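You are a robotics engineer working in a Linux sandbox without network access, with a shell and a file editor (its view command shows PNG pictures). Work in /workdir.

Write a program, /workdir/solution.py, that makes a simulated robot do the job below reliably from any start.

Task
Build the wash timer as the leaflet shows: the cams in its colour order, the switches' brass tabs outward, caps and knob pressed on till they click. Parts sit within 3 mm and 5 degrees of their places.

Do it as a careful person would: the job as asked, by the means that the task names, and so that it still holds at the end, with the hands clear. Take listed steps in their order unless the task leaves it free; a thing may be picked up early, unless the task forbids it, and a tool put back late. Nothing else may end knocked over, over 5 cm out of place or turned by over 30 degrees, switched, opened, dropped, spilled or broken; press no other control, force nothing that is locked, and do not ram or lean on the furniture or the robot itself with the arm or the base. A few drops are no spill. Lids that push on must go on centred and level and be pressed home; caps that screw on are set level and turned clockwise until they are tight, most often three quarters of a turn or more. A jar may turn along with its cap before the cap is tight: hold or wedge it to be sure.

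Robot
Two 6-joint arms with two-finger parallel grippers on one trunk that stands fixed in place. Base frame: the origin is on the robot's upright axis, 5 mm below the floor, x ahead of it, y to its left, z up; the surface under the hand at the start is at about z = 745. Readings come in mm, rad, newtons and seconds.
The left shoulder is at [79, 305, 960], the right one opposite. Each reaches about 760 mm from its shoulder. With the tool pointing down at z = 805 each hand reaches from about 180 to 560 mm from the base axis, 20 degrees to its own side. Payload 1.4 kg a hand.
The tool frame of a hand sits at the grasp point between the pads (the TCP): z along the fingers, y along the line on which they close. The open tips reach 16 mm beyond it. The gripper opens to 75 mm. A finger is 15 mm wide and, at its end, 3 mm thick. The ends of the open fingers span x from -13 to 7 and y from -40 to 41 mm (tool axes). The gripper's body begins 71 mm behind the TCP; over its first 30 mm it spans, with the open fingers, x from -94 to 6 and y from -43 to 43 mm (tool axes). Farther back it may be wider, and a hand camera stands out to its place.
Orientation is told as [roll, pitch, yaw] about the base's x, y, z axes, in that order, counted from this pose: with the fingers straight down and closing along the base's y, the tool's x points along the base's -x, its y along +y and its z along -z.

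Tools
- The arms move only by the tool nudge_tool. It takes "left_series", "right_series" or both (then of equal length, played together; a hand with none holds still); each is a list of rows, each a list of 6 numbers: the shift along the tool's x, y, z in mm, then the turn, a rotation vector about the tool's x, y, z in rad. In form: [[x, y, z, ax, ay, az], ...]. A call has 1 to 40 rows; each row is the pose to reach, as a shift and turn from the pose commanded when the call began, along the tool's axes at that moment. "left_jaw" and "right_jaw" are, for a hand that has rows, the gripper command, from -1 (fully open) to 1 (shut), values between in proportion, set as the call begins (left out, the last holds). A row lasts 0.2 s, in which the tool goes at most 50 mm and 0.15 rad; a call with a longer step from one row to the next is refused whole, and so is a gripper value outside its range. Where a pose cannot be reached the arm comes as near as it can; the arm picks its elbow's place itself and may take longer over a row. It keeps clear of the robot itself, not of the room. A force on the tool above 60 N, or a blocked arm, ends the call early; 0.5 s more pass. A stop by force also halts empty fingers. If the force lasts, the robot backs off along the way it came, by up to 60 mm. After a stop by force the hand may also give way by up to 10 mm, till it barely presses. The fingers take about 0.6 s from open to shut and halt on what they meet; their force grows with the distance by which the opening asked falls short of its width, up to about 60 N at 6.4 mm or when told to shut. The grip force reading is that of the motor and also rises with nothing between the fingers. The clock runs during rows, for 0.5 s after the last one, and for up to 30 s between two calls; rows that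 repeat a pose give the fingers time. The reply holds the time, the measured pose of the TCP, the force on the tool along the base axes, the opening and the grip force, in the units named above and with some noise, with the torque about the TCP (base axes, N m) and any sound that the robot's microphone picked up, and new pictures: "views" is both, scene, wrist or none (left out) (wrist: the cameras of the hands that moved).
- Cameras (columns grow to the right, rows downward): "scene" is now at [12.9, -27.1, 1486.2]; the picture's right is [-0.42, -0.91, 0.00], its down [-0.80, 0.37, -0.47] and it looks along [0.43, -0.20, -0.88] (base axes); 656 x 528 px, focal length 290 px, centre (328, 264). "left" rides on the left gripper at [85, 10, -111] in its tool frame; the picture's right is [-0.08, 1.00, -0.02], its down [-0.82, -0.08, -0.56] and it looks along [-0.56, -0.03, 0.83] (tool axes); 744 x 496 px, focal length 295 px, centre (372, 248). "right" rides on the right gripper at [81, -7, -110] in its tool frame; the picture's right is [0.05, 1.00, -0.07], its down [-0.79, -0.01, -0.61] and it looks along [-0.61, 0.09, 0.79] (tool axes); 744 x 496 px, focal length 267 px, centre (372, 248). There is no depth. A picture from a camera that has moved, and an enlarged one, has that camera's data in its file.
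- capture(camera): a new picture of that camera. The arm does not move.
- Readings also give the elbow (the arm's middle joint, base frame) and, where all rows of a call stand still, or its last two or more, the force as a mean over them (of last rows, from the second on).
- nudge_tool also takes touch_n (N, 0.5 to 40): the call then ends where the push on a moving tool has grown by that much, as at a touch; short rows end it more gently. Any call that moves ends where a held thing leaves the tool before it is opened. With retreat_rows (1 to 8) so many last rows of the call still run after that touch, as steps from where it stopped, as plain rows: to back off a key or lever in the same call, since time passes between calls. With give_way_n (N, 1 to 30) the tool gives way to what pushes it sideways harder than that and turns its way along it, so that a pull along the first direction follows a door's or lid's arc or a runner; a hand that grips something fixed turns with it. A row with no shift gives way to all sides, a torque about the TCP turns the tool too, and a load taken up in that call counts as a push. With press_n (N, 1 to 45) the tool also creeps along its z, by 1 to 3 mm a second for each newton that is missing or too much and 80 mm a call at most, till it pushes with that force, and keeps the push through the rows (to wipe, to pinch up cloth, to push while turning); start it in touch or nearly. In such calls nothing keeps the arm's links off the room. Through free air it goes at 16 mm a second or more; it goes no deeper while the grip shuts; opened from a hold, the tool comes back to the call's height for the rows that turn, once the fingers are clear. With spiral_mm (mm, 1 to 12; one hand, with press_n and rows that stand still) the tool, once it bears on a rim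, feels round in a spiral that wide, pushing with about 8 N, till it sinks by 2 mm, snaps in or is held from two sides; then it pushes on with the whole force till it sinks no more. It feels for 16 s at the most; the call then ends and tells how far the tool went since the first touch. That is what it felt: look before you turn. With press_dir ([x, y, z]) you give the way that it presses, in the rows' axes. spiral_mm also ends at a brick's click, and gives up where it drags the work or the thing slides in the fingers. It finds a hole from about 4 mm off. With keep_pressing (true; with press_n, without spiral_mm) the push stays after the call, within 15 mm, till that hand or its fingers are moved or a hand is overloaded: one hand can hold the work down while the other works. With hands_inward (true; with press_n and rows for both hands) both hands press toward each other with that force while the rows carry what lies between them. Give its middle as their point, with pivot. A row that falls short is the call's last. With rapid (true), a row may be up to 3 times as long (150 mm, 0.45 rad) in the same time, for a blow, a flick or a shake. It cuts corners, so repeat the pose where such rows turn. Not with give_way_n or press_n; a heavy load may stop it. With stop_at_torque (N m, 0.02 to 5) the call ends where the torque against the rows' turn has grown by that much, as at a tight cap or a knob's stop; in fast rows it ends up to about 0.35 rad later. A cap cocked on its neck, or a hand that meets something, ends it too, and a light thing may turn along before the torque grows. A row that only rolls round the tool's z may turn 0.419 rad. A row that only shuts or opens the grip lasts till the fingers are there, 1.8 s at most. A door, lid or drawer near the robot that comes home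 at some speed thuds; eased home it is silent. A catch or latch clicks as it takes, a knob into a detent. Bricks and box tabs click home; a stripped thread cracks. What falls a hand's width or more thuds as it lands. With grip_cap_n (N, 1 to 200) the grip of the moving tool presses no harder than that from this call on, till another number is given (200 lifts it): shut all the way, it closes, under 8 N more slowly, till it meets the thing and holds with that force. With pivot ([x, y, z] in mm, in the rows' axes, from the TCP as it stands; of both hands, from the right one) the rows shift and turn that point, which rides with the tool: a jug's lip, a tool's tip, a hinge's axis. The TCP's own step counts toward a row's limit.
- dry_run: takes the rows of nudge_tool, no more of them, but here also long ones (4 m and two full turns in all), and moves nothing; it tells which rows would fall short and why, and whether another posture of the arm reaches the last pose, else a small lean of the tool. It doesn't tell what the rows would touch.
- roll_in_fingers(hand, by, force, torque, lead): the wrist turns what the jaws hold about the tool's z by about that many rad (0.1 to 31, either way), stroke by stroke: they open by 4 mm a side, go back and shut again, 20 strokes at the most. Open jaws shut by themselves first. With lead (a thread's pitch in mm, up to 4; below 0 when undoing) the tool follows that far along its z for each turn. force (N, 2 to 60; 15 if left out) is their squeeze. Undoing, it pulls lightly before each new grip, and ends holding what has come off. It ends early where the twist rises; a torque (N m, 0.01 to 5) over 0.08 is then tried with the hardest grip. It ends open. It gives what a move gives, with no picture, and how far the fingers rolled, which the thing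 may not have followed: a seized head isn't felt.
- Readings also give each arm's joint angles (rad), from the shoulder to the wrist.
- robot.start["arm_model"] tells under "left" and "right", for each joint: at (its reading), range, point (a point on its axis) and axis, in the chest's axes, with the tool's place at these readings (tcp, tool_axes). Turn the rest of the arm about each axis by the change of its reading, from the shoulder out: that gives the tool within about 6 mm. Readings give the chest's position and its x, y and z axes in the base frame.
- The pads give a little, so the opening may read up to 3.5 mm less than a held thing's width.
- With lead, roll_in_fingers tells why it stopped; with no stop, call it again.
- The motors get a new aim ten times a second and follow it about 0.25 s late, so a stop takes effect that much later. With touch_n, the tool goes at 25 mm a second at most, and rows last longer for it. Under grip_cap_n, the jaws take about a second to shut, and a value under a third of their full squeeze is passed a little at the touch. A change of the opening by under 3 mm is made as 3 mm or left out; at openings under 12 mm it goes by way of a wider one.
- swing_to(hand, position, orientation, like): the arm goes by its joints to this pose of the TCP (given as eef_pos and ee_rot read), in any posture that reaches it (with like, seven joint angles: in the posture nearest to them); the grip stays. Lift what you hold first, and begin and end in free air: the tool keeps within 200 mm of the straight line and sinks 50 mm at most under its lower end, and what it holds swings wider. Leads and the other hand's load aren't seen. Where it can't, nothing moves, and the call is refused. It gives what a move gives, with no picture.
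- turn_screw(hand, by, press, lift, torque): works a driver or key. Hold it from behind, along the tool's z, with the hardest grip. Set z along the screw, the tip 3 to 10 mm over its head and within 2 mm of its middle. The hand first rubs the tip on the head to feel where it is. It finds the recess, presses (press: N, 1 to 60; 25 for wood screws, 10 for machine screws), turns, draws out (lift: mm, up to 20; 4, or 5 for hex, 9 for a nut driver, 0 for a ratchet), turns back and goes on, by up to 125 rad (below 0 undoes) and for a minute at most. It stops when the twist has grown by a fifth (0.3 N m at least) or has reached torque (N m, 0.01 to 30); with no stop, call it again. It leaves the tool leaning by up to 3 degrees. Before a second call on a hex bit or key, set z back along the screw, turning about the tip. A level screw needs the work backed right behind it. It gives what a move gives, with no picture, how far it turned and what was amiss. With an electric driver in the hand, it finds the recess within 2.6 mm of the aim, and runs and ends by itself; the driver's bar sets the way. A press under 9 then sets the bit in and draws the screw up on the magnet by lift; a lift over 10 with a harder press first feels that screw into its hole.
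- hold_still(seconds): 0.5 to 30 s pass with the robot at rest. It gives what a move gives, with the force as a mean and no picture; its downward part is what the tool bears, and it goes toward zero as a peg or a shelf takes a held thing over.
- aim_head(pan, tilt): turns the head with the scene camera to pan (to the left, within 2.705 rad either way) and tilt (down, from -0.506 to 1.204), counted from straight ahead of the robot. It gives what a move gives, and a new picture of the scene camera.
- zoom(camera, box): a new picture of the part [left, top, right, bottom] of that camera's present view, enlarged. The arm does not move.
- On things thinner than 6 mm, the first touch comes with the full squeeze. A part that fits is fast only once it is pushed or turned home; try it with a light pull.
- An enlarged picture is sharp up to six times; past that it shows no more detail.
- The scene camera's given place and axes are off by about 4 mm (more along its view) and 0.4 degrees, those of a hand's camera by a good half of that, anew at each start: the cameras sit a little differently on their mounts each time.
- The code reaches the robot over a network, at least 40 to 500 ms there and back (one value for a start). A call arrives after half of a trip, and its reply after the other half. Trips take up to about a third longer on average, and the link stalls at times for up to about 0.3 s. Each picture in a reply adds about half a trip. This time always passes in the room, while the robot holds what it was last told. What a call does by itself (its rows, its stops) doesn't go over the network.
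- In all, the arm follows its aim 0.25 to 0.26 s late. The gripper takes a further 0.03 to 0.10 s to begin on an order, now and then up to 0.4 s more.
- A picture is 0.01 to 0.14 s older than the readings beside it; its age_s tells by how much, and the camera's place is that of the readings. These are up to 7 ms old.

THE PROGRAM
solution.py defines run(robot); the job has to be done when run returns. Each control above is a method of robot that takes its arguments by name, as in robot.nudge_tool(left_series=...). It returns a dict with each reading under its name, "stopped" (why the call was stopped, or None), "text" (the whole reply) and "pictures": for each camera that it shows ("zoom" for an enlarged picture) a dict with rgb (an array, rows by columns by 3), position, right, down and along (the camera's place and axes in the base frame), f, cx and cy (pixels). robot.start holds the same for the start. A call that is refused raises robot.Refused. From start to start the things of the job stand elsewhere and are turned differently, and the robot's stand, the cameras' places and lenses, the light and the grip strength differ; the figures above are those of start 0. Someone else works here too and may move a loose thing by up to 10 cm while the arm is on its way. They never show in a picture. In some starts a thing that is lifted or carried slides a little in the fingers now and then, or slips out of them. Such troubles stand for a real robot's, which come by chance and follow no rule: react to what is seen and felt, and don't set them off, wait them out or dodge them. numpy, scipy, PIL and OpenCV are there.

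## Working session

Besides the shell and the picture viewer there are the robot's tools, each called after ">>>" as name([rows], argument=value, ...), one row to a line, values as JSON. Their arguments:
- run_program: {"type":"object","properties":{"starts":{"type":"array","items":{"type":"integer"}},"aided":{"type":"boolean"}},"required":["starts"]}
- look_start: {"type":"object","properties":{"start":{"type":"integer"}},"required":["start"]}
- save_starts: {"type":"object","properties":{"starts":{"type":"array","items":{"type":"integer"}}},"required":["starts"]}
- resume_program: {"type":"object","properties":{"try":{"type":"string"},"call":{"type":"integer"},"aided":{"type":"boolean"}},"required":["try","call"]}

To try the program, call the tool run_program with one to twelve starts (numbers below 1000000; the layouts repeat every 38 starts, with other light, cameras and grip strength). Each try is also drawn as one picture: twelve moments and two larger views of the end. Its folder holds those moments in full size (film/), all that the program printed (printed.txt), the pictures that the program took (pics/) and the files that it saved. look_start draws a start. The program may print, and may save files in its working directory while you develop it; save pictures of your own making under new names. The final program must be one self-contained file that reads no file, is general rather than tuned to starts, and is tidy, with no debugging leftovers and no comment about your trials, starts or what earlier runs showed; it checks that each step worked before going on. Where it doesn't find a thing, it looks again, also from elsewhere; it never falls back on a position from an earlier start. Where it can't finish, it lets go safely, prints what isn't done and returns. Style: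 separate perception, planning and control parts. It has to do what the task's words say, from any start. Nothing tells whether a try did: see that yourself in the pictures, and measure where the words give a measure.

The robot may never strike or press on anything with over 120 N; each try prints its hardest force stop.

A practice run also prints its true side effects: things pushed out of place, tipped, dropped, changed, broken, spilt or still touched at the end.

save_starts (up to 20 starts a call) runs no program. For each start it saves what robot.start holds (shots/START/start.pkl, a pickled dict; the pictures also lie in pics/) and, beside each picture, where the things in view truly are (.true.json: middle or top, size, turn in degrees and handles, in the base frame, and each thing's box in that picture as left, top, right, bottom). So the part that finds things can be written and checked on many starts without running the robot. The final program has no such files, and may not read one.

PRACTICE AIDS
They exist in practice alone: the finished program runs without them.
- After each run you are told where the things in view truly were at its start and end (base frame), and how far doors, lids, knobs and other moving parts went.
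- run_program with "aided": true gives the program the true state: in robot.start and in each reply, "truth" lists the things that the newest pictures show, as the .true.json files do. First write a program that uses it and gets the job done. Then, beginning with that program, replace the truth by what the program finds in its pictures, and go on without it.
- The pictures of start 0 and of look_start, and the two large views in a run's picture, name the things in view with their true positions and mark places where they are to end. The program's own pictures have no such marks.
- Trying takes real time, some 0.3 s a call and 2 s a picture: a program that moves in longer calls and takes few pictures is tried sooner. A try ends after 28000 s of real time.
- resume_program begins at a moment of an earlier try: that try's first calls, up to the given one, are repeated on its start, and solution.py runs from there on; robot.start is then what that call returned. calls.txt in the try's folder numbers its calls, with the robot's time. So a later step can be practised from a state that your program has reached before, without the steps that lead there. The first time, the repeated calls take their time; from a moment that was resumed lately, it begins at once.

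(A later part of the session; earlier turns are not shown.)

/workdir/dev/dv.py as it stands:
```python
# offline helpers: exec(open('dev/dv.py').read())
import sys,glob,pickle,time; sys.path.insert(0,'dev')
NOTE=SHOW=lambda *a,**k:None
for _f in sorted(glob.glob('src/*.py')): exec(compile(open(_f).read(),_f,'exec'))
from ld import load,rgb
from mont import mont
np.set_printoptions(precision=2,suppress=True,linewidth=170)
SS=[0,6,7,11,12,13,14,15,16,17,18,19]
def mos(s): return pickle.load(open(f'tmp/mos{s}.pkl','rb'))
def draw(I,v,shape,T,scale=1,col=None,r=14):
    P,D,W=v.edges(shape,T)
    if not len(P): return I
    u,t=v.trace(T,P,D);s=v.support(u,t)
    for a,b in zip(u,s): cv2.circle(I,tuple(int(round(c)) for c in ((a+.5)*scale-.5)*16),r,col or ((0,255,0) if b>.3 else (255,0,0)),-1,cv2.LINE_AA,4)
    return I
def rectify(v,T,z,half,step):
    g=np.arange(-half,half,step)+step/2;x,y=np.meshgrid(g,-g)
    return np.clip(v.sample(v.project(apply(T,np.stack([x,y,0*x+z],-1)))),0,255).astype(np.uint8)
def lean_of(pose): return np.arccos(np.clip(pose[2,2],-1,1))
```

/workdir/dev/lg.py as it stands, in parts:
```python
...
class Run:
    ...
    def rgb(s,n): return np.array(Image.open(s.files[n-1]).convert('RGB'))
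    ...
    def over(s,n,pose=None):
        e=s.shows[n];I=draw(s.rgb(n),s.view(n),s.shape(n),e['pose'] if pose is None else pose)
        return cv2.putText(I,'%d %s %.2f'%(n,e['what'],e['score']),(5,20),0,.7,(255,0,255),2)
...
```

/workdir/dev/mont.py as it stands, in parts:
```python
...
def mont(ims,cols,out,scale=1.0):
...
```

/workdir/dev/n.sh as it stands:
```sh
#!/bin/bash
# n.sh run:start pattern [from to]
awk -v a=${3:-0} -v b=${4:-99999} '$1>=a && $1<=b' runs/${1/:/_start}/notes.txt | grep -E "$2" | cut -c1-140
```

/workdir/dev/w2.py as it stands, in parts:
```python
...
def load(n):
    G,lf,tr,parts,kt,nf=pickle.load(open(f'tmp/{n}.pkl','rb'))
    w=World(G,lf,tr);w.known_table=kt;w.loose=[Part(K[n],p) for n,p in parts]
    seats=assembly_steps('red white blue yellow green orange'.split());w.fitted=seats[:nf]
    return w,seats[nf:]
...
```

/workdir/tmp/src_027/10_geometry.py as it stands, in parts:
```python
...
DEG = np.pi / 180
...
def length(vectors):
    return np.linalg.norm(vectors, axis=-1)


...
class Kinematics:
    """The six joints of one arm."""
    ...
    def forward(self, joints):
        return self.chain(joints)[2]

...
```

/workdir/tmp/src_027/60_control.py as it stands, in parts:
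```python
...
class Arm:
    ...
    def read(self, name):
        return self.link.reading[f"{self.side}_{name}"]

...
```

View /workdir/tmp/m.png

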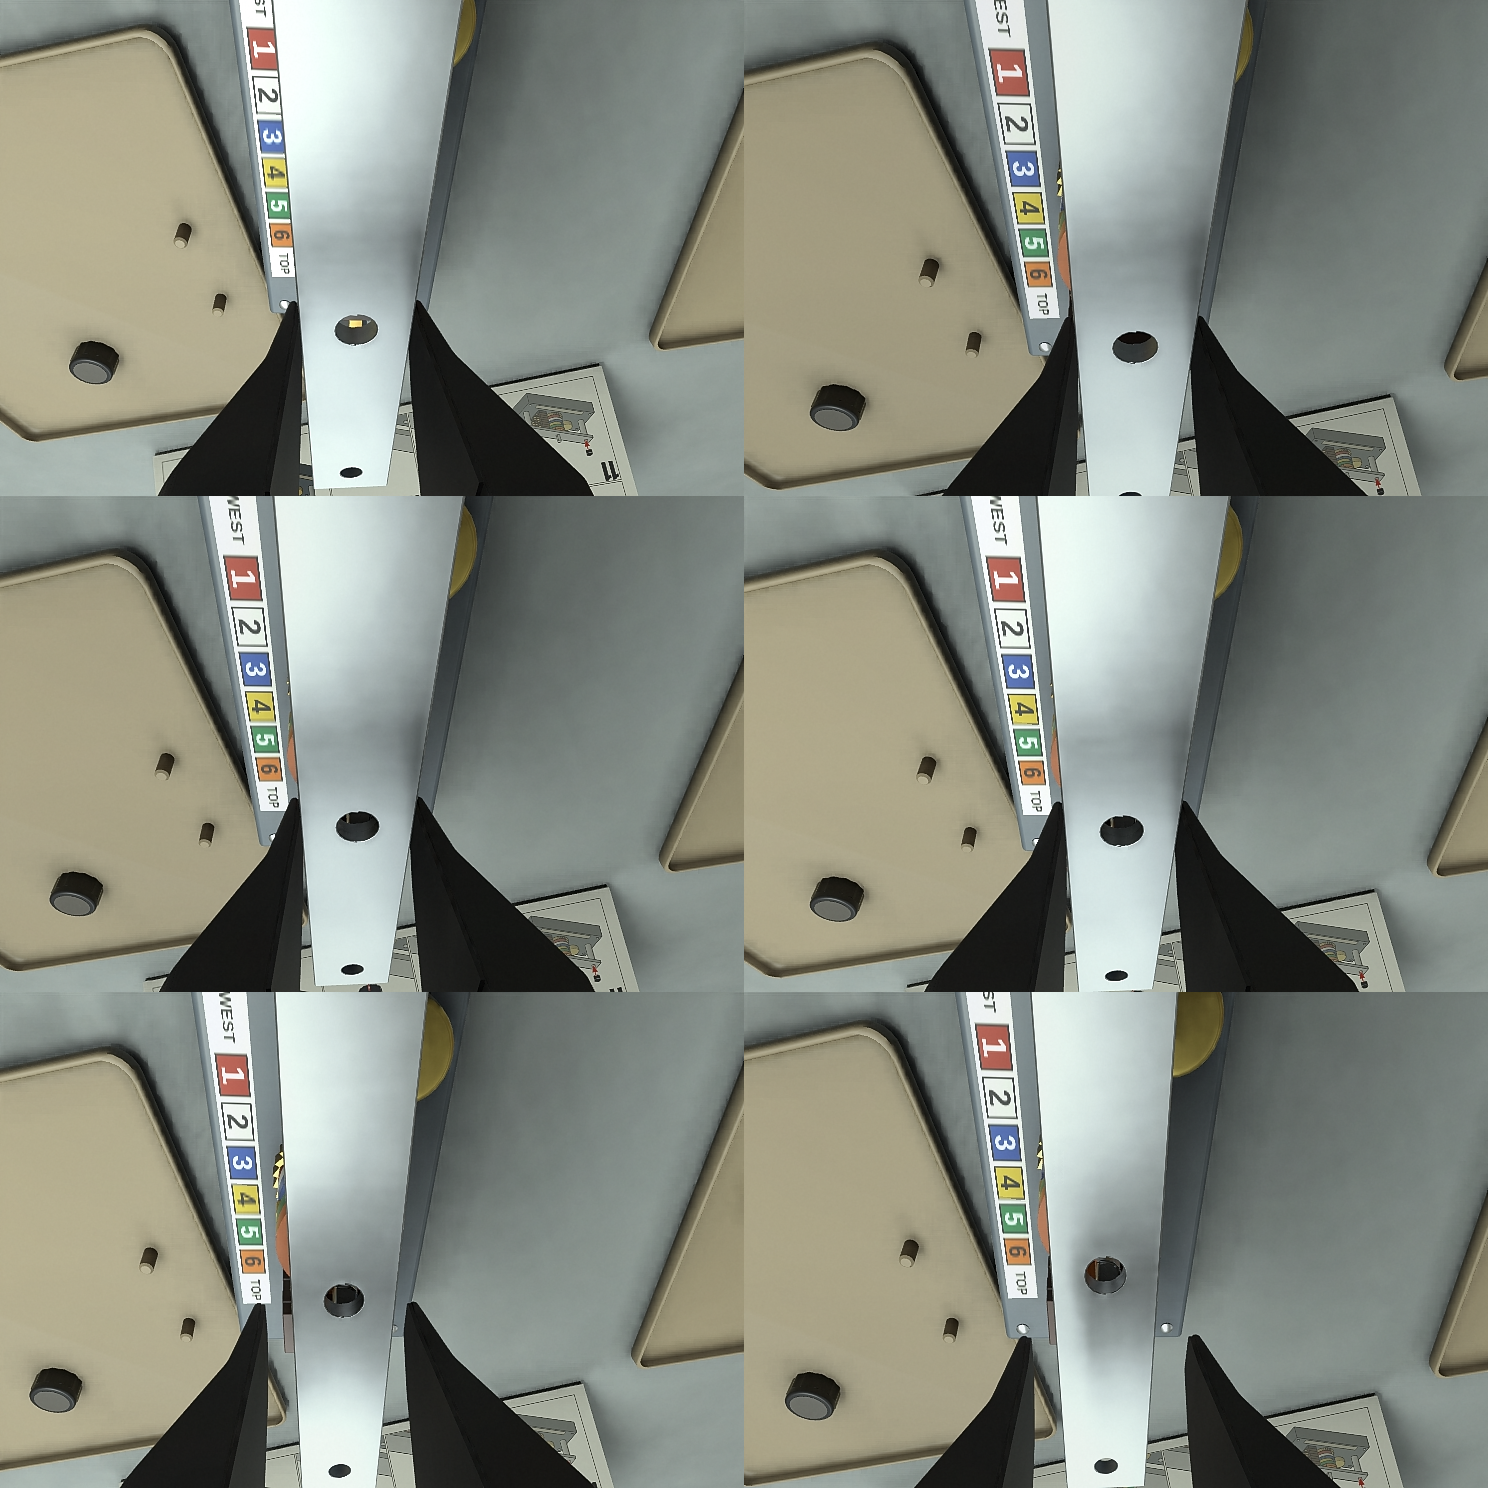

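```bash
cd /workdir && cat > tmp/x5.py <<'EOF'
exec(open('dev/lg.py').read())
np.set_printoptions(precision=1,suppress=True,linewidth=200)
rows=[]
for d in sorted(glob.glob('runs/02[4-7]*/log.pkl')):
    L=pickle.load(open(d,'rb'));taps=[];tp=[]
    for e in L:
        t=e.get('tag')
        if t=='move': taps=[];tp=[]
        if t=='tap': taps.append(e['at'][2])
        if t=='tapped': tp.append((e['kind'],taps,e['at'],e['az'],e['n']));taps=[]
        if t=='lowered' and tp:
            for k,x in enumerate(tp): rows.append((d[5:-8],*x,k==len(tp)-1,e['at']))
            tp=[]
pickle.dump(rows,open('tmp/taps.pkl','wb'))
z=np.array([r[3][2] for r in rows]);ok=np.array([r[6] for r in rows])
print(len(rows),ok.sum());b=np.arange(-12,4,.5)
print(b);print(np.histogram(z[ok],b)[0]);print(np.histogram(z[~ok],b)[0])
for r in rows:
    if -4<r[3][2]<-1.8: print(r[0],r[5],r[1],np.array(r[2]),r[3][:3],r[6],r[7][2].round(1))
print('bridge')
for r in rows:
    if r[1]=='bridge': print(r[0][2:],np.array(r[2]),r[3][:3],r[4][0].round(),r[6],r[7][:3])
EOF
python3 tmp/x5.py
```

```text
864 810
[-12.  -11.5 -11.  -10.5 -10.   -9.5  -9.   -8.5  -8.   -7.5  -7.   -6.5  -6.   -5.5  -5.   -4.5  -4.   -3.5  -3.   -2.5  -2.   -1.5  -1.   -0.5   0.    0.5   1.    1.5   2.    2.5   3.    3.5]
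[  9   9  17  22  22  44  50  51  46  67  99  94 112  70  45  21  10   3   3   0   0   0   0   0   0   0   0   0   0   0   0]
[ 0  0  0  0  0  0  0  0  0  1  0  0  0  0  0  0  0  0  0  5  5 13  4  7  3  1  1  5  2  0  0]
024_start43 2134 cap [0.8 1.3] [ 1.6 -2.4 -1.9] False -1.8
024_start46 1099 knob [-4.6] [-0.6 -0.6 -3.8] True 1.0
024_start47 707 bridge [-1.9 -1.2] [ 0.8  0.3 -2.4] False -2.6
024_start48 862 cap [-2.8 -2.6] [ 0.5  1.2 -2.3] False 0.2
024_start49 270 white cam [-4.2] [ 0.3  0.1 -3.7] True 0.8
024_start49 320 switch [-4.1] [ 0.2  0.2 -3.9] True 0.8
024_start50 375 blue cam [-4.1] [ 0.4  0.2 -3.9] True 0.8
024_start54 348 blue cam [-4.6] [-1.   0.1 -3.8] True 0.9
024_start54 806 cap [-4.4] [-1.5 -0.6 -2.9] True -4.4
025_start20 843 cap [-1.8 -2.1] [-1.4  0.3 -2.5] False -1.2
025_start23 600 switch [-4.1] [ 0.2 -0.1 -3.7] True -0.2
025_start23 867 bridge [-1.7 -2.1] [ 0.4  0.4 -2.7] True 24.5
025_start24 351 blue cam [-4.3] [ 0.3  0.3 -3.5] True -0.2
025_start25 709 cap [-5.] [-0.5 -0.2 -3.6] True -0.8
025_start26 854 knob [-4.] [ 2.1  1.  -3.4] True 4.0
025_start27 442 switch [-4.4] [-0.   0.  -3.7] True 0.7
025_start27 788 dial [-5.2] [ 2.1  0.5 -3.6] True 3.8
026_start65 703 bridge [-1.9 -1.9] [ 0.9 -0.3 -2.5] False -0.3
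027_start78 820 bridge [-2.3 -2.9] [-0.   0.1 -2.6] True 24.8
027_start79 186 switch [-1.3 -2.5] [ 0.4  0.5 -2.1] False -0.8
027_start81 649 switch [-4.5] [ 0.3 -0.6 -3.9] True -0.1
027_start95 809 cap [-1.9 -2.4] [ 0.2 -0.2 -3.4] True -1.9
bridge
4_start1 [-7.5] [-1.1 -0.4 -6.9] -1.0 True [ 0.1  1.3 -0.4]
4_start43 [-7.9] [ 0.3 -1.5 -9.3] 1.0 True [ 0.8  0.2 -1. ]
4_start44 [-3.9 -9.3] [-0.2 -1.8 -9.6] -1.0 True [ 0.6 -1.4 -1.2]
4_start45 [-7.5] [-0.7 -0.2 -7.6] 1.0 True [-1.2 -0.3 -1.8]
4_start46 [-5.5] [ 0.7 -1.1 -6.1] -1.0 True [ 2.  -0.9 -0.7]
4_start47 [-1.9 -1.2] [ 0.8  0.3 -2.4] 1.0 False [-0.4 -1.1 -2.6]
4_start47 [-7.8] [-1.   0.4 -8.1] 1.0 True [-0.4 -1.1 -2.6]
4_start48 [-6.9] [-0.7  1.  -5.8] -1.0 True [-0.5 -0.7  0.1]
4_start49 [-11.1] [  0.1   0.8 -10.6] 1.0 True [-1.5 -0.1 -1.2]
4_start50 [-9.5] [ 0.4  1.3 -9.4] 1.0 True [-1.6  0.1 -1.6]
4_start52 [-8.9] [ 0.7  0.3 -9.6] 1.0 True [-0.7  0.5 -1.4]
4_start54 [-6.1] [-0.4 -0.2 -6.6] -1.0 True [-0.1  1.3 -1.7]
4_start8 [-9.4] [ -0.2  -1.1 -10.4] -1.0 True [ 0.3 -0.  -1.8]
5_start20 [-6.] [ 0.5 -0.6 -7.2] 1.0 True [ 0.5 -0.2 -2.1]
5_start22 [ -3.  -11.3] [  1.4  -1.  -11.9] -1.0 True [ 1.1  0.1 -1.7]
5_start23 [-1.7 -2.1] [ 0.4  0.4 -2.7] 1.0 True [-0.4  0.2 24.5]
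5_start24 [-8.6] [ 0.8  3.5 -9.4] 1.0 True [-1.1  0.6 -0.9]
5_start25 [-7.7] [ 0.7  0.  -7.9] -1.0 True [ 1.3  0.7 -1.4]
5_start26 [-5.4] [-0.5  1.4 -7.9] -1.0 True [ 1.2 -0.2  0.6]
5_start27 [-5.2] [-1.1 -0.  -5.8] 1.0 True [-1.9  0.1 -2. ]
5_start42 [-7.6] [ 0.5 -1.3 -7.4] 1.0 True [-1.4 -1.5 -0.8]
5_start43 [-10.4] [ 0.8 -1.8 -9. ] 1.0 True [-0.5  0.2 -0.6]
5_start51 [-7.7] [ 1.3  0.2 -6.9] 1.0 True [-0.5 -0.5 -0.3]
5_start53 [-4.5] [ 0.5  0.1 -6.4] 1.0 True [-0.4  0.7  1.6]
6_start21 [-6.6] [-1.  -0.5 -6.7] -1.0 True [1.  0.6 1.2]
6_start26 [-7.3] [-0.9  2.3 -9. ] -1.0 True [ 0.4 -0.5 -1.1]
6_start42 [ -3.3 -12.9] [  0.7  -0.6 -12.6] -1.0 True [ 2.1 -1.4 -1.3]
6_start59 [-7.8] [-0.  -0.1 -8.6] -1.0 True [ 1.6  0.3 -0.2]
6_start60 [-2.6 -8.5] [ -0.2  -1.  -10. ] -1.0 True [ 2.2  0.4 -1.1]
6_start61 [-6.4] [ 0.   0.  -7.6] 1.0 True [-0.1  0.8 -0.7]
6_start65 [-1.9 -1.9] [ 0.9 -0.3 -2.5] 1.0 False [-0.7 -0.5 -0.3]
6_start65 [-3.4 -8.4] [-0.5 -0.3 -8.5] 1.0 True [-0.7 -0.5 -0.3]
7_start76 [-6.4] [-0.6  0.3 -7. ] -1.0 True [ 1.1  0.2 -1.6]
7_start78 [-2.3 -2.9] [-0.   0.1 -2.6] -1.0 True [ 0.5  0.3 24.8]
7_start81 [-6.7] [ 0.2 -1.6 -6.2] 1.0 True [-0.4 -1.1 -1.4]
7_start84 [-8.] [-1.1 -1.  -8.6] 1.0 True [-0.3  0.5 -2. ]
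7_start88 [-3.9 -6.9] [  0.1  -0.2 -10.5] 1.0 True [ 0.5 -0.7 -0.7]
7_start91 [-8.4] [-0.3 -0.8 -8.5] 1.0 True [-2.   0.8 -1.4]
7_start93 [-6.7] [-0.5 -0.2 -8.1] -1.0 True [ 1.  -1.4 -0.1]
7_start94 [-8.6] [-0.8 -1.5 -8.8] -1.0 True [ 0.3 -0.8 -0.4]
7_start95 [-6.7] [ 0.  -0.  -8.7] -1.0 True [ 1.4 -1.1 -1.8]
```

```bash
cd /workdir; dev/n.sh 027:39 "move |trouble|survey|seen |down|pressed|slid" 385 1160 | cut -c1-150 | awk '!/survey/ || !s {print} {s=/survey/}' | head -90
```

```text
388 move kind=green cam side=right cost=0.02 tilt=10.00 stop=False
391 trouble what=the green cam is not where it was
407 survey g=0.94 n=9 of=10 trays=[390.2 -571.9 -11.8 442.5 -298.3 -9.80] low=[(0.88, 'pillar')]
461 move kind=green cam side=right cost=0.02 tilt=10.00 stop=False
464 seen d=[1.40 1.81 -0.24 0.14 0.01 0.13]
467 down miss=[0.18 -0.27 -1.82 0.25 0.10 -0.17]
490 move kind=switch side=right cost=1.01 drag=[0.00 13.0 8.00]
493 seen d=[-1.18 -3.87 2.81 0.10 0.03 0.14]
498 pressed miss=[0.32 1.50 -1.06 0.25 0.04 0.21]
516 survey g=0.94 n=8 of=9 trays=[390.2 -571.9 -11.8 293.2 106.7 -46.8] low=[(0.89, 'pillar')]
569 move kind=switch side=right cost=0.75 drag=[0.00 13.0 8.00]
571 seen d=[1.37 -6.73 1.62 0.11 0.32 0.36]
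576 pressed miss=[2.59 -8.41 1.84 -2.00 -0.95 -0.38]
594 survey g=0.93 n=8 of=9 trays=[390.2 -571.9 -11.8 296.4 100.9 -47.8] low=[(0.86, 'pillar')]
647 move kind=switch side=right cost=2.68 tilt=26.00 stop=True
649 seen d=[2.73 -7.16 0.47 -0.49 -0.17 0.25]
652 down miss=[0.67 -0.60 -1.80 0.03 -0.13 -0.02]
661 down miss=[-11.4 -11.1 -32.1 -2.32 3.06 -0.52]
662 trouble what=something is in the way of the fingers
702 survey g=0.94 n=8 of=9 trays=[390.2 -571.9 -11.8 424.5 -297.2 -9.80] low=[(0.88, 'pillar')]
756 move kind=switch side=right cost=0.58 drag=[0.00 13.0 8.00]
758 seen d=[2.47 -7.67 0.24 -0.19 0.10 0.11]
765 pressed miss=[3.86 -9.30 2.42 -2.10 -1.10 0.20]
783 survey g=0.94 n=8 of=9 trays=[390.2 -571.9 -11.8 424.5 -297.2 -9.80] low=[(0.89, 'pillar')]
836 move kind=switch side=right cost=2.22 tilt=18.00 stop=True
838 seen d=[1.99 -7.24 0.60 -0.40 0.08 0.07]
841 down miss=[0.92 1.51 -2.26 0.22 -0.10 0.08]
850 down miss=[-12.6 -0.51 -26.8 0.05 3.77 -0.11]
851 trouble what=something is in the way of the fingers
858 down miss=[-0.64 -2.03 -0.20 -0.64 0.34 0.18]
875 survey g=0.94 n=8 of=9 trays=[390.2 -571.9 -11.8 424.5 -297.2 -9.80] low=[(0.88, 'pillar')]
928 move kind=switch side=left cost=2.08 tilt=10.00 stop=True
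930 trouble what=the switch is not where it was
946 survey g=0.94 n=8 of=9 trays=[390.2 -571.9 -11.8 424.5 -297.2 -9.80] low=[(0.89, 'pillar')]
1000 move kind=switch side=right cost=2.28 tilt=0.00 stop=True
1002 seen d=[-0.08 3.68 1.36 0.96 -0.03 0.03]
1009 down miss=[3.70 3.87 -36.1 0.17 -1.28 0.20]
1010 trouble what=something is in the way of the fingers
1026 survey g=0.93 n=8 of=9 trays=[390.2 -571.9 -11.8 424.5 -297.2 -9.80] low=[(0.86, 'pillar')]
1079 move kind=switch side=left cost=2.82 tilt=26.00 stop=True
1081 trouble what=the switch is not where it was
1097 survey g=0.95 n=8 of=9 trays=[390.2 -571.9 -11.8 434.7 -296.9 -9.80] low=[(0.92, 'pillar')]
1151 move kind=switch side=right cost=2.92 tilt=-12.00 stop=True
1153 seen d=[-1.06 2.52 2.05 0.04 0.04 -0.03]
1156 trouble what=something holds the right arm up
```

View /workdir/runs/027_start39/film.png

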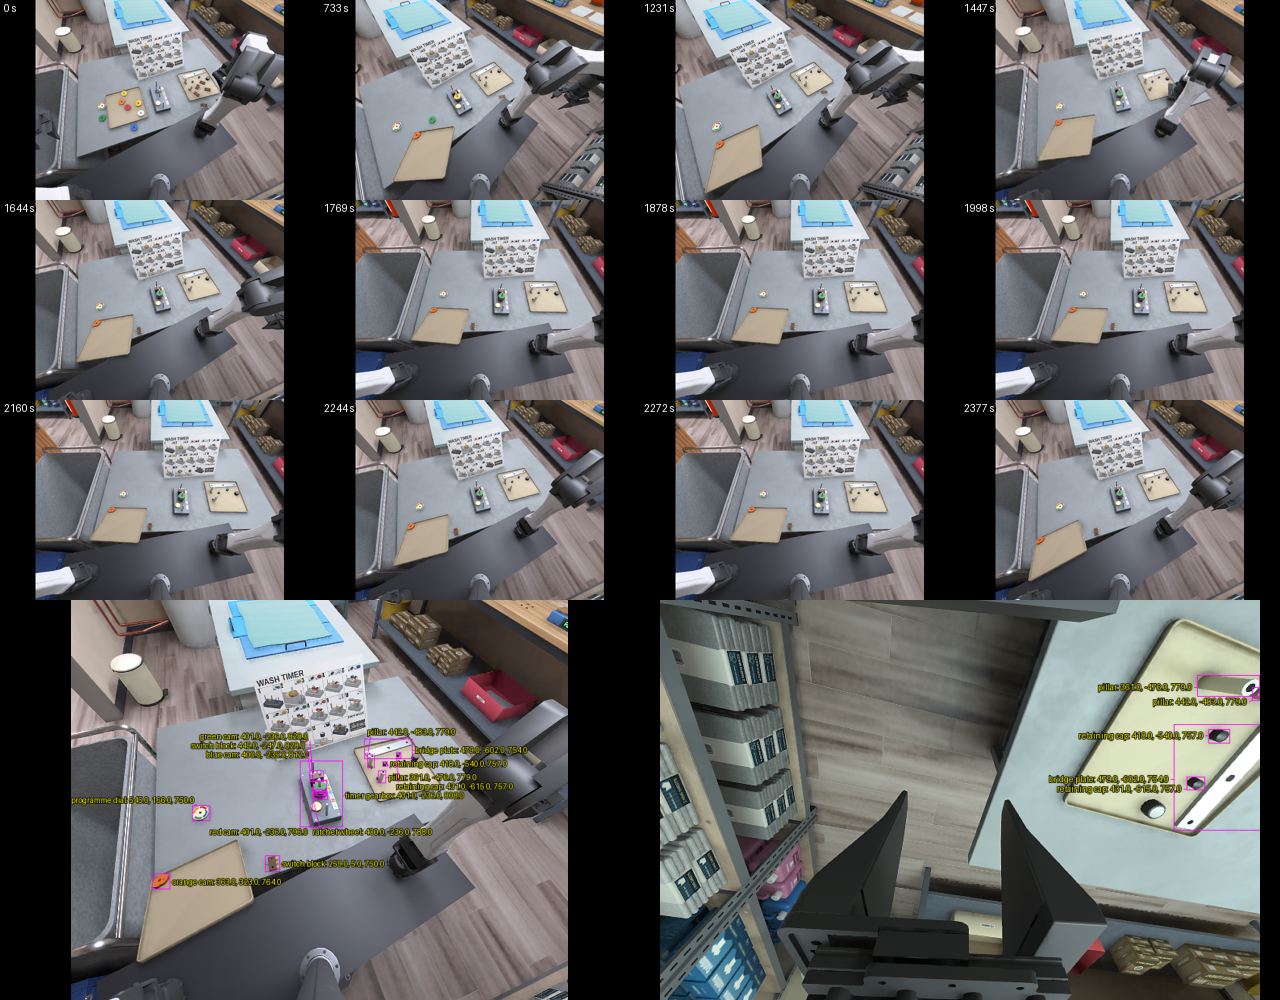

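```bash
cd /workdir && dev/n.sh 027:39 "." 366 392 | cut -c1-190; cat > tmp/x6.py <<'EOF'
exec(open('dev/lg.py').read())
np.set_printoptions(precision=1,suppress=True,linewidth=200)
R=Run(sys.argv[1]);side=sys.argv[2]
for e in R.L:
    if int(sys.argv[3])<=e['n']<=int(sys.argv[4]):
        if e['tag']=='call' and side+'_eef_pos' in e['reply']:
            r=e['reply'];print(e['n'],e['name'],e['args'] if len(str(e['args']))<40 else '',r['time'],r[side+'_eef_pos'],r[side+'_gripper_width'],r[side+'_contact_force'],np.delete(r[side+'_joint angles'],2)/DEG,r.get('heard') or '')
        if e['tag']=='follow' and e['side']==side: print('     goal',Kinematics(side).forward(e['goal'])[:3,3],e['goal']/DEG,e['rows'])
EOF
cp tmp/x6.py dev/calls.py; python3 dev/calls.py 027:39 left 366 391
```

```text
366   (gearbox pic 163 score 0.86)
367   (seated pic 164 score 0.99)
367 seated kind=switch score=0.99 at=[-0.56 -0.37 0.09 0.02 -0.08 0.22]
369 move kind=green cam side=left cost=2.06 tilt=10.00 stop=True
371   (lying pic 165 score 0.96)
371 seen d=[2.49 0.81 -1.07 0.15 0.14 0.02]
373   (lying pic 166 score 0.98)
373 seen2 d=[-0.42 -0.10 -0.67 -0.03 0.09 0.03] miss=[1.16 -1.22 -0.59 -0.14 -0.17 0.06]
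375 down miss=[-0.81 0.15 -4.44 0.05 0.24 0.14]
378   (held pic 167 score 0.97)
378 taken w=46.30 d=[1.60 1.90 4.87 -0.63 0.72 -0.47]
381   (held pic 168 score 0.97)
382   (free pic 169 score 0.00)
384 down miss=[0.60 1.08 2.60 0.00 -0.17 0.30]
388 move kind=green cam side=right cost=0.02 tilt=10.00 stop=False
391   (lying pic 170 score 0.09)
391 trouble what=the green cam is not where it was
368 nudge_tool {} 641.0 [32.9, 565.9, 988.7] 75.0 [0.1, 5.0, 2.8] [-95.3   5.6  96.3  75.   89.2  -6.1] 
369 nudge_tool {} 645.9 [32.9, 565.9, 988.7] 75.0 [0.6, 5.2, 1.3] [-95.3   5.6  96.3  75.   89.2  -6.1] 
370 nudge_tool {'left_jaw': -0.43999999999999995} 652.3 [444.9, 172.6, 830.4] 54.0 [0.0, 0.4, 2.8] [18.  33.6 94.9 38.7 89.7  1.6] 
     goal [445.5 174.  830.5] [17.7 33.6 94.8 38.8 89.4  1.2] 26
372 nudge_tool {} 655.5 [446.7, 176.7, 779.2] 54.0 [-1.7, -0.4, 2.6] [17.3 39.5 98.2 30.  89.4  0.8] 
     goal [447.6 174.9 779.7] [17.6 39.5 97.9 30.  89.5  1. ] 7
374 nudge_tool {} 657.3 [447.4, 173.1, 777.9] 54.0 [-4.4, 2.3, 2.2] [17.7 39.7 98.1 29.5 89.4  1.2] 
     goal [447.1 174.7 777.1] [17.6 39.8 98.1 29.6 89.5  1. ] 1
375 nudge_tool {} 659.5 [447.6, 172.8, 767.3] 54.0 [1.7, 0.1, 7.4] [17.8 41.  98.7 27.5 89.3  0.8] 
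     goal [447.  174.9 760.7] [17.6 41.9 98.9 26.7 89.5  1.1] 5
376 nudge_tool {'left_jaw': 1.0} 660.8 [449.6, 172.8, 768.7] 46.3 [1.9, -0.8, 1.2] [17.7 40.8 98.7 27.2 89.3  0.9] 
377 nudge_tool {} 662.8 [440.6, 179.4, 784.6] 46.3 [0.6, -0.1, -7.5] [17.7 38.6 98.1 32.2 90.5  0.9] 
     goal [449.5 172.  793. ] [17.8 37.9 97.3 31.5 89.2  0.9] 4
379 nudge_tool {} 666.0 [437.0, 186.1, 916.1] 46.3 [1.2, 0.3, -7.7] [17.6 29.3 81.4 60.3 92.   0.8] 
     goal [441.9 180.  922.6] [17.6 28.8 80.6 59.7 90.7  0.9] 8
380 nudge_tool {} 672.3 [393.9, -5.0, 833.3] 45.9 [1.0, -1.4, 1.8] [ 42.9  41.6  80.4  54.9  76.6 -94.8] 
     goal [393.9   1.8 836.2] [ 42.7  41.4  80.   56.6  77.6 -95.4] 26
383 nudge_tool {} 675.3 [395.6, -0.8, 795.0] 0.0 [-7.5, 7.2, 1.1] [ 42.8  47.5  79.1  53.9  77.6 -96.4] 
     goal [394.4   1.3 794.8] [ 42.7  47.3  79.4  54.   77.7 -96.2] 5
384 nudge_tool {} 677.8 [395.1, 1.8, 771.8] 0.0 [0.0, -1.2, 4.9] [ 42.6  49.8  80.6  50.4  77.7 -96.3] 
     goal [393.9   1.  767.9] [ 42.8  50.   81.1  49.5  77.6 -96.2] 7
385 nudge_tool {'left_jaw': -0.43999999999999995} 679.3 [395.7, 1.1, 774.4] 53.6 [-0.7, 0.4, 0.1] [ 42.8  49.5  80.5  50.6  78.2 -96.1] 
386 nudge_tool {} 681.5 [399.1, -0.9, 809.5] 53.6 [1.8, -1.3, -4.9] [ 42.8  45.9  78.3  55.1  78.4 -96.1] 
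     goal [395.8   2.3 803.3] [ 42.7  46.8  78.4  55.6  78.3 -96. ] 5
387 nudge_tool {} 684.1 [402.6, -0.6, 923.1] 53.6 [-9.3, 6.3, -3.0] [ 42.4  41.4  59.9  77.8  78.3 -96.3] 
     goal [399.9  -1.8 923.5] [ 42.8  41.5  59.6  78.2  78.4 -96.2] 7
388 nudge_tool {} 692.3 [32.9, 567.9, 992.8] 53.6 [0.6, 6.2, 2.6] [-95.1   5.3  95.6  75.1  89.6  -5.6] 
     goal [ 33.8 569.4 989. ] [-95.    6.1  95.6  74.9  89.4  -5.8] 35
389 nudge_tool {'right_jaw': -0.6533333333333333} 701.1 [32.9, 568.0, 992.8] 53.6 [0.8, 5.2, 2.5] [-95.1   5.3  95.6  75.1  89.7  -5.6] 
390 nudge_tool {'right_jaw': -0.6533333333333333} 702.3 [32.9, 568.0, 992.8] 53.6 [0.2, 5.1, 2.6] [-95.1   5.3  95.6  75.1  89.7  -5.6] 
```

```bash
cd /workdir && cat > dev/ov.py <<'EOF'
exec(open('dev/lg.py').read())
# ov.py cols width run:start pics : whole pictures with the fit drawn
ims=[];W=int(sys.argv[2])
for a in sys.argv[3:]:
    if ':' in a: R=Run(a);continue
    n=int(a);ims.append(cv2.resize(R.over(n) if n in R.shows else R.rgb(n),(W,W*2//3),interpolation=cv2.INTER_AREA))
mont(ims,int(sys.argv[1]),'tmp/m.png',1)
EOF
python3 dev/ov.py 3 480 027:39 165 166 167 168 169 170
```

```text
(no output)
```

View /workdir/tmp/m.png

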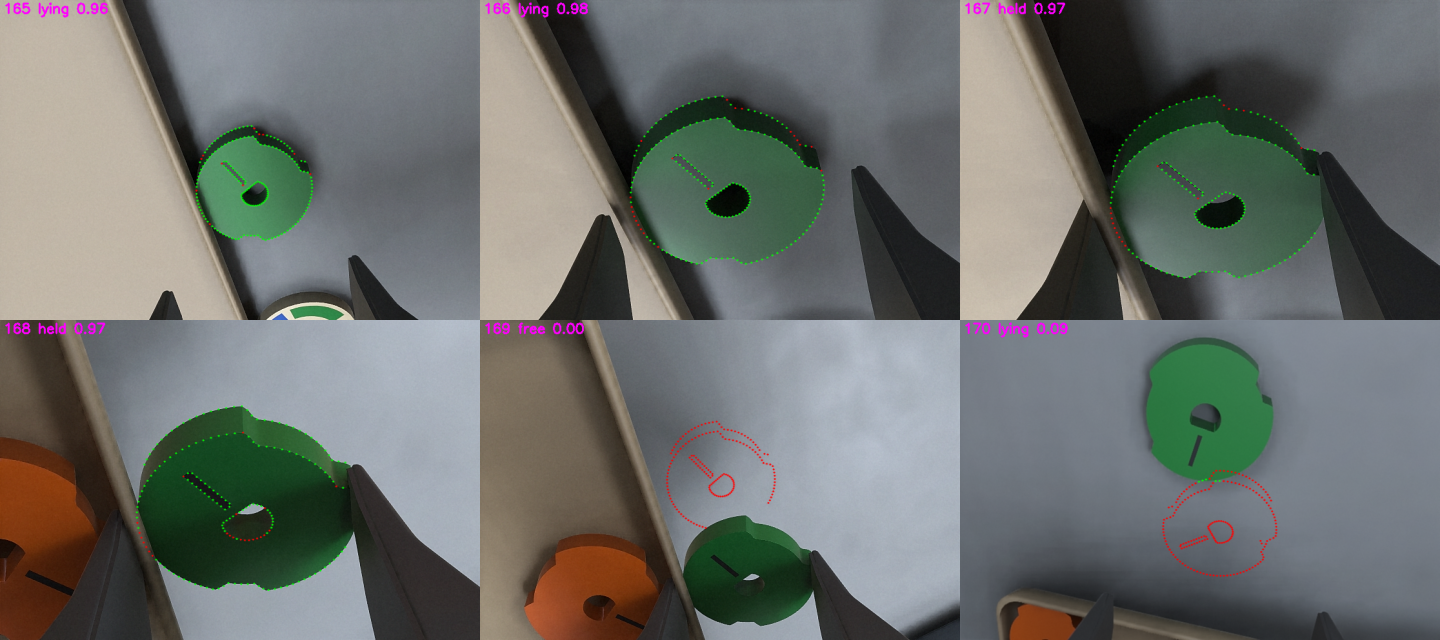

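```bash
cd /workdir; dev/n.sh 027:39 "move |seen |down|taken" 60 366 | cut -c1-120; cat > tmp/x7.py <<'EOF'
exec(open('dev/lg.py').read())
np.set_printoptions(precision=0,suppress=True,linewidth=200)
for d in sorted(glob.glob('runs/02[4-7]*/log.pkl')):
    L=pickle.load(open(d,'rb'));S=[e['trays'] for e in L if e.get('tag')=='survey' and len(e['trays'])==2]
    print(d[7:-8],np.max([length((s-S[0])[:,:2]) for s in S],0),end='; ')
EOF
python3 tmp/x7.py
```

```text
63 move kind=ratchet wheel side=right cost=0.40 tilt=0.00 stop=False
65 seen d=[-0.33 3.28 -1.14 0.77 0.44 0.14]
70 down miss=[-0.70 -1.89 -1.38 -0.35 0.12 -0.05]
73 taken w=47.50 d=[1.12 0.16 2.00 0.10 1.02 0.08]
93 move kind=switch side=right cost=0.02 tilt=10.00 stop=False
96 seen d=[0.42 -2.63 1.85 -0.37 -0.07 -0.03]
100 down miss=[0.38 0.77 -1.81 0.42 0.20 0.01]
103 taken w=43.20 d=[1.45 0.13 1.41 0.14 1.66 0.27]
124 move kind=red cam side=right cost=0.15 tilt=10.00 stop=False
127 seen d=[0.36 3.35 0.83 0.47 0.26 0.22]
131 down miss=[0.68 -0.15 -1.24 0.12 -0.14 -0.07]
134 taken w=43.20 d=[1.08 0.09 1.83 -0.06 0.13 0.29]
150 move kind=switch side=right cost=0.02 tilt=10.00 stop=False
153 seen d=[0.86 -2.84 1.65 -0.47 0.03 -0.06]
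157 down miss=[-0.53 2.98 -1.99 0.21 0.12 0.17]
160 taken w=43.20 d=[2.16 0.11 2.17 -0.29 0.01 -0.17]
177 move kind=white cam side=right cost=0.17 tilt=0.00 stop=False
180 seen d=[0.92 3.18 0.03 0.26 0.09 -0.18]
184 down miss=[-1.35 -0.53 -1.10 -0.22 0.21 0.18]
187 taken w=42.00 d=[0.91 0.07 1.59 0.17 0.08 0.37]
205 move kind=switch side=right cost=0.02 tilt=10.00 stop=False
208 seen d=[-0.48 -6.49 2.16 -0.25 0.24 0.22]
212 down miss=[0.72 -0.05 -1.25 0.13 -0.22 -0.12]
215 taken w=43.30 d=[-0.76 0.33 2.33 0.21 -0.44 0.27]
234 move kind=blue cam side=right cost=0.02 tilt=10.00 stop=False
237 seen d=[0.32 4.25 0.61 0.42 0.39 -0.12]
240 down miss=[1.18 -1.83 -1.16 -0.23 0.02 -0.10]
243 taken w=43.20 d=[1.19 0.09 1.91 -0.05 0.01 0.01]
261 move kind=switch side=right cost=0.02 tilt=10.00 stop=False
264 seen d=[0.99 -1.87 0.77 -0.23 0.09 -0.12]
268 down miss=[1.10 1.12 -1.00 -0.12 -0.14 0.24]
271 taken w=43.30 d=[-1.52 0.04 2.84 -0.36 -0.45 -0.33]
292 move kind=yellow cam side=right cost=2.56 tilt=26.00 stop=True
295 seen d=[11.6 5.86 5.31 0.23 -0.75 -0.63]
299 down miss=[-1.83 -1.14 -2.81 -0.33 0.32 -0.03]
302 taken w=41.90 d=[2.92 0.08 1.62 -0.12 0.49 -0.52]
308 down miss=[0.79 -1.83 0.81 -0.30 -0.08 -0.17]
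310 move kind=yellow cam side=right cost=0.02 tilt=10.00 stop=False
313 seen d=[-2.20 -1.93 0.97 0.39 0.25 0.23]
318 down miss=[0.01 -2.01 -1.35 -0.18 0.25 -0.16]
321 taken w=43.20 d=[0.33 0.07 2.06 0.56 0.21 0.74]
339 move kind=switch side=right cost=0.49 tilt=10.00 stop=False
342 seen d=[1.95 -0.63 0.43 -0.16 0.08 0.37]
346 down miss=[-0.28 0.26 -1.44 -0.09 0.11 0.04]
349 taken w=43.20 d=[1.16 0.07 1.34 -0.19 1.03 -0.22]
4_start1 [ 2. 26.]; 4_start43 [20.  8.]; 4_start44 [1. 0.]; 4_start45 [12.  1.]; 4_start46 [53.  7.]; 4_start47 [9. 6.]; 4_start48 [2. 3.]; 4_start49 [1. 4.]; 4_start50 [10.  0.]; 4_start52 [16.  6.]; 4_start54 [0. 1.]; 4_start8 [60. 12.]; 5_start20 [2. 2.]; 5_start21 [3. 7.]; 5_start22 [1. 1.]; 5_start23 [17.  8.]; 5_start24 [8. 5.]; 5_start25 [2. 1.]; 5_start26 [1. 1.]; 5_start27 [3. 4.]; 5_start42 [1. 6.]; 5_start43 [2. 6.]; 5_start51 [1. 1.]; 5_start53 [1. 1.]; 6_start21 [1. 2.]; 6_start26 [1. 2.]; 6_start39 [0. 0.]; 6_start42 [11. 10.]; 6_start59 [ 1. 14.]; 6_start60 [13.  1.]; 6_start61 [4. 3.]; 6_start65 [1. 1.]; 7_start39 [  3. 298.]; 7_start76 [1. 2.]; 7_start78 [23.  2.]; 7_start79 [2. 7.]; 7_start81 [1. 2.]; 7_start84 [35. 12.]; 7_start88 [23. 15.]; 7_start91 [1. 1.]; 7_start93 [3. 6.]; 7_start94 [3. 1.]; 7_start95 [10.  8.]; 7_start97 [0. 0.]; 
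```

```bash
cd /workdir && wc -l src/*.py && cat src/80_job.py
```

```text
   224 src/10_geometry.py
   216 src/20_shapes.py
   226 src/30_vision.py
   250 src/40_finding.py
    59 src/45_arm_model.py
   146 src/47_looking.py
   732 src/50_planning.py
   216 src/60_control.py
   336 src/70_skills.py
   200 src/80_job.py
  2605 total


# ==================================================================================================
# THE JOB
# ==================================================================================================

class Job:
    OUTLOOKS = [(1.6, 0.0), (2.1, -0.3), (2.1, 0.3)]      # bearing of the parked arms, head's turn

    def __init__(self, robot):
        self.link = Link(robot)
        self.head = HeadEye(self.link)
        self.hands = {side: Hand(self.link, side) for side in SIDES}
        self.parked = dict.fromkeys(SIDES)                # each arm's bearing, while it is parked
        self.world, self.steps, self.flaws = None, [], []

    @property
    def models(self):
        return {side: hand.arm.model.displaced(-hand.drift) for side, hand in self.hands.items()}

    @property
    def seats_left(self):
        return self.steps[len(self.world.fitted):]

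    @property
    def wanted(self):
        return Counter(seat.kind for seat in self.seats_left)

    def park(self, sides=SIDES, bearing=OUTLOOKS[0][0]):
        table = self.world.table if self.world else TABLE_GUESS + 40
        for side in sides:
            if self.parked[side] != bearing:
                self.hands[side].arm.park(table + TRAVEL_HEIGHT, bearing)
                self.parked[side] = bearing

    def call_on(self, side):
        """The hand that is to work next, with the other one out of its way."""
        self.park([other for other in SIDES if other != side and not self.parked[other]])
        self.parked[side] = None
        return self.hands[side]

    def read_table(self, view, gearbox):
        """Sets the world up from the first view that shows the gearbox and the leaflet."""
        leaflet = find_leaflet(view, gearbox[2, 3])
        colours = read_leaflet(view, leaflet.pose)
        NOTE("leaflet", True, score=leaflet.score, colours=colours)  # DEV
        if leaflet.score > 0.5 and colours:
            self.steps = assembly_steps(colours)
            self.steps = [seat for k, seat in enumerate(self.steps) if k in DEV_STEPS] + [seat for k, seat in enumerate(self.steps) if k not in DEV_STEPS]  # DEV
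            self.world = World(levelled(gearbox), leaflet.pose)

    def look_round(self):
        """Finds all things anew with the head camera; what is missing, from other outlooks."""
        views = 0
        for bearing, pan in self.OUTLOOKS:
            self.park(SIDES, bearing)
            self.head.turn(pan)
            view, world = self.head.view(), self.world
            if world:
                shape = assembly_shape(world.fitted)
                gearbox = find_gearbox(view, world.table, shape, [world.gearbox])
            else:
                gearbox = find_gearbox(view, TABLE_GUESS, GEARBOX.shape)
            if gearbox.score > 0.55 and not world:
                self.read_table(view, gearbox.pose)
            if gearbox.score <= 0.55 or not self.world:
                continue
            if not views:
                self.world.loose, self.world.reserved = [], []
            views += 1
            self.world.take_in(view, gearbox.pose, self.wanted)
            NOTE("survey", True, g=gearbox.score, n=len(self.world.loose), of=len(self.seats_left), trays=np.array([[*t[:2, 3], yaw_of(t) / DEG] for t in self.world.trays]), low=sorted((round(float(part.score), 2), part.kind.name) for part in self.world.loose)[:1])  # DEV
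            if not self.world.missing(self.wanted):
                break
        self.head.turn(0)
        if not views:
            raise Trouble("the gearbox or the leaflet is not to be seen")

    def search(self):
        """Looks with the hands' cameras for the parts that are still missing."""
        for side in reversed(SIDES):
            for tool in lookouts(self.models[side], self.world):
                if self.world.missing(self.wanted):
                    with suppress(Trouble):
                        self.call_on(side).search(self.world, tool, self.wanted)

    def survey(self):
        self.look_round()
        self.search()

    def calibrate(self, side):
        for _ in range(4):
            try:
                agreed = self.call_on(side).calibrate(self.world)
            except Trouble:
                agreed = False
            self.park()
            if not self.head.gearbox_unmoved(self.world):
                self.look_round()
            elif agreed:
                return
        raise Trouble(f"the {side} hand cannot tell where it is")

    def free_hands(self):
        """Sets down what a hand still holds."""
        for hand, last_try in product(self.hands.values(), [False] * 4 + [True] * 2):
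            with suppress(Trouble):
                hand.check_grip()
                if hand.held and last_try:
                    hand.put_back(self.world)
                elif hand.held:
                    hand.set_down(self.world, resting_place(self.models, self.world, hand.held))

    def place(self, seat):
        """Gets a part onto a seat, in as many moves as that takes. Tells whether it went home."""
        world = self.world
        world.setbacks = Setbacks()
        checks, clicks, troubles, relocations = [], self.link.clicks, 0, 0
        for _ in range(24):
            action = None
            try:
                if checks and seat.kind in world.missing(self.wanted):
                    move = checks.pop()
                    return self.call_on(move.side).make_sure(world, seat, move, clicks)
                action = next_action(self.models, world, self.seats_left, relocations < 4)
                hand = self.call_on(action.side)
                NOTE("move", True, kind=action.part.kind.name if hasattr(action, "part") else "SLIDE", side=action.side, cost=action.cost, **(dict(drag=action.handle) if isinstance(action, Drag) else dict(tilt=action.grasp.tilt / DEG, stop=getattr(action, "stopover", None) is not None)))  # DEV
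                NOTE("world", gearbox=world.gearbox, leaflet=world.leaflet, trays=world.trays, known=world.known_table, fitted=len(world.fitted), loose=[(p.kind.name, p.pose) for p in world.loose])  # DEV
                if isinstance(action, Relocation):
                    relocations += 1
                    hand.relocate(world, action)
                    self.survey()
                    NOTE("slid", True, miss=difference(world.gearbox, action.goal) / [1, 1, 1, DEG, DEG, DEG])  # DEV
                elif isinstance(action, Drag):
                    if hand.drag(world, action):
                        world.setbacks = Setbacks()
                        self.survey()
                elif not hand.take(world, action.part, action.grasp):
                    continue
                elif action.stopover is not None:
                    hand.set_down(world, action.stopover)
                else:
                    checks = [action] * 3
                    hand.put_on(world, seat, action.turn)
                    world.loose.remove(action.part)
            except Trouble as trouble:
                NOTE("trouble", True, what=str(trouble))  # DEV
                troubles += 1
                if troubles > 8:
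                    raise
                world.setbacks.note(action)
                self.link.sure.clear()
                self.free_hands()
                self.survey()
        raise Trouble(f"no way was found for the {seat.kind.name}")

    def put_trays_back(self, homes):
        """Slides back a tray that was pulled near, or has come along with a part dragged in it."""
        for _ in range(5):
            self.survey()
            plans = list(slides_home(self.models, self.world, homes))
            if not plans:
                return
            plan = cheapest(plans)
            if plan.cost == np.inf:
                break
            with suppress(Trouble):
                self.call_on(plan.side).relocate(self.world, plan)
        raise Trouble("a tray is not back in its place")

    def build(self):
        self.look_round()
        tray_homes = self.world.trays
        for side in SIDES:
            self.calibrate(side)
        self.search()
        DEV_BEFORE(self)  # DEV
        for seat in self.steps:
            if len(self.world.fitted) >= len(DEV_STEPS): break  # DEV
            if not self.place(seat):
                self.flaws.append(f"a {seat.kind.name} is on its seat but would not go home")
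            self.world.fitted.append(seat)
        DEV_AFTER(self)  # DEV
        self.put_trays_back(tray_homes)


def run(robot):
    job = Job(robot)
    try:
        job.build()
        flaws = "; ".join(job.flaws)
        print(f"All parts are on, but {flaws}." if flaws else "The timer is built.")
    except Trouble as trouble:
        left = [seat.kind.name for seat in job.seats_left] if job.world else ["all parts"]
        print(f"Stopped: {trouble}. Not fitted: {', '.join(left) or 'nothing'}.")
    try:
        job.free_hands()
        job.park()
    except Trouble as trouble:
        print(f"The hands could not be drawn back: {trouble}.")
```

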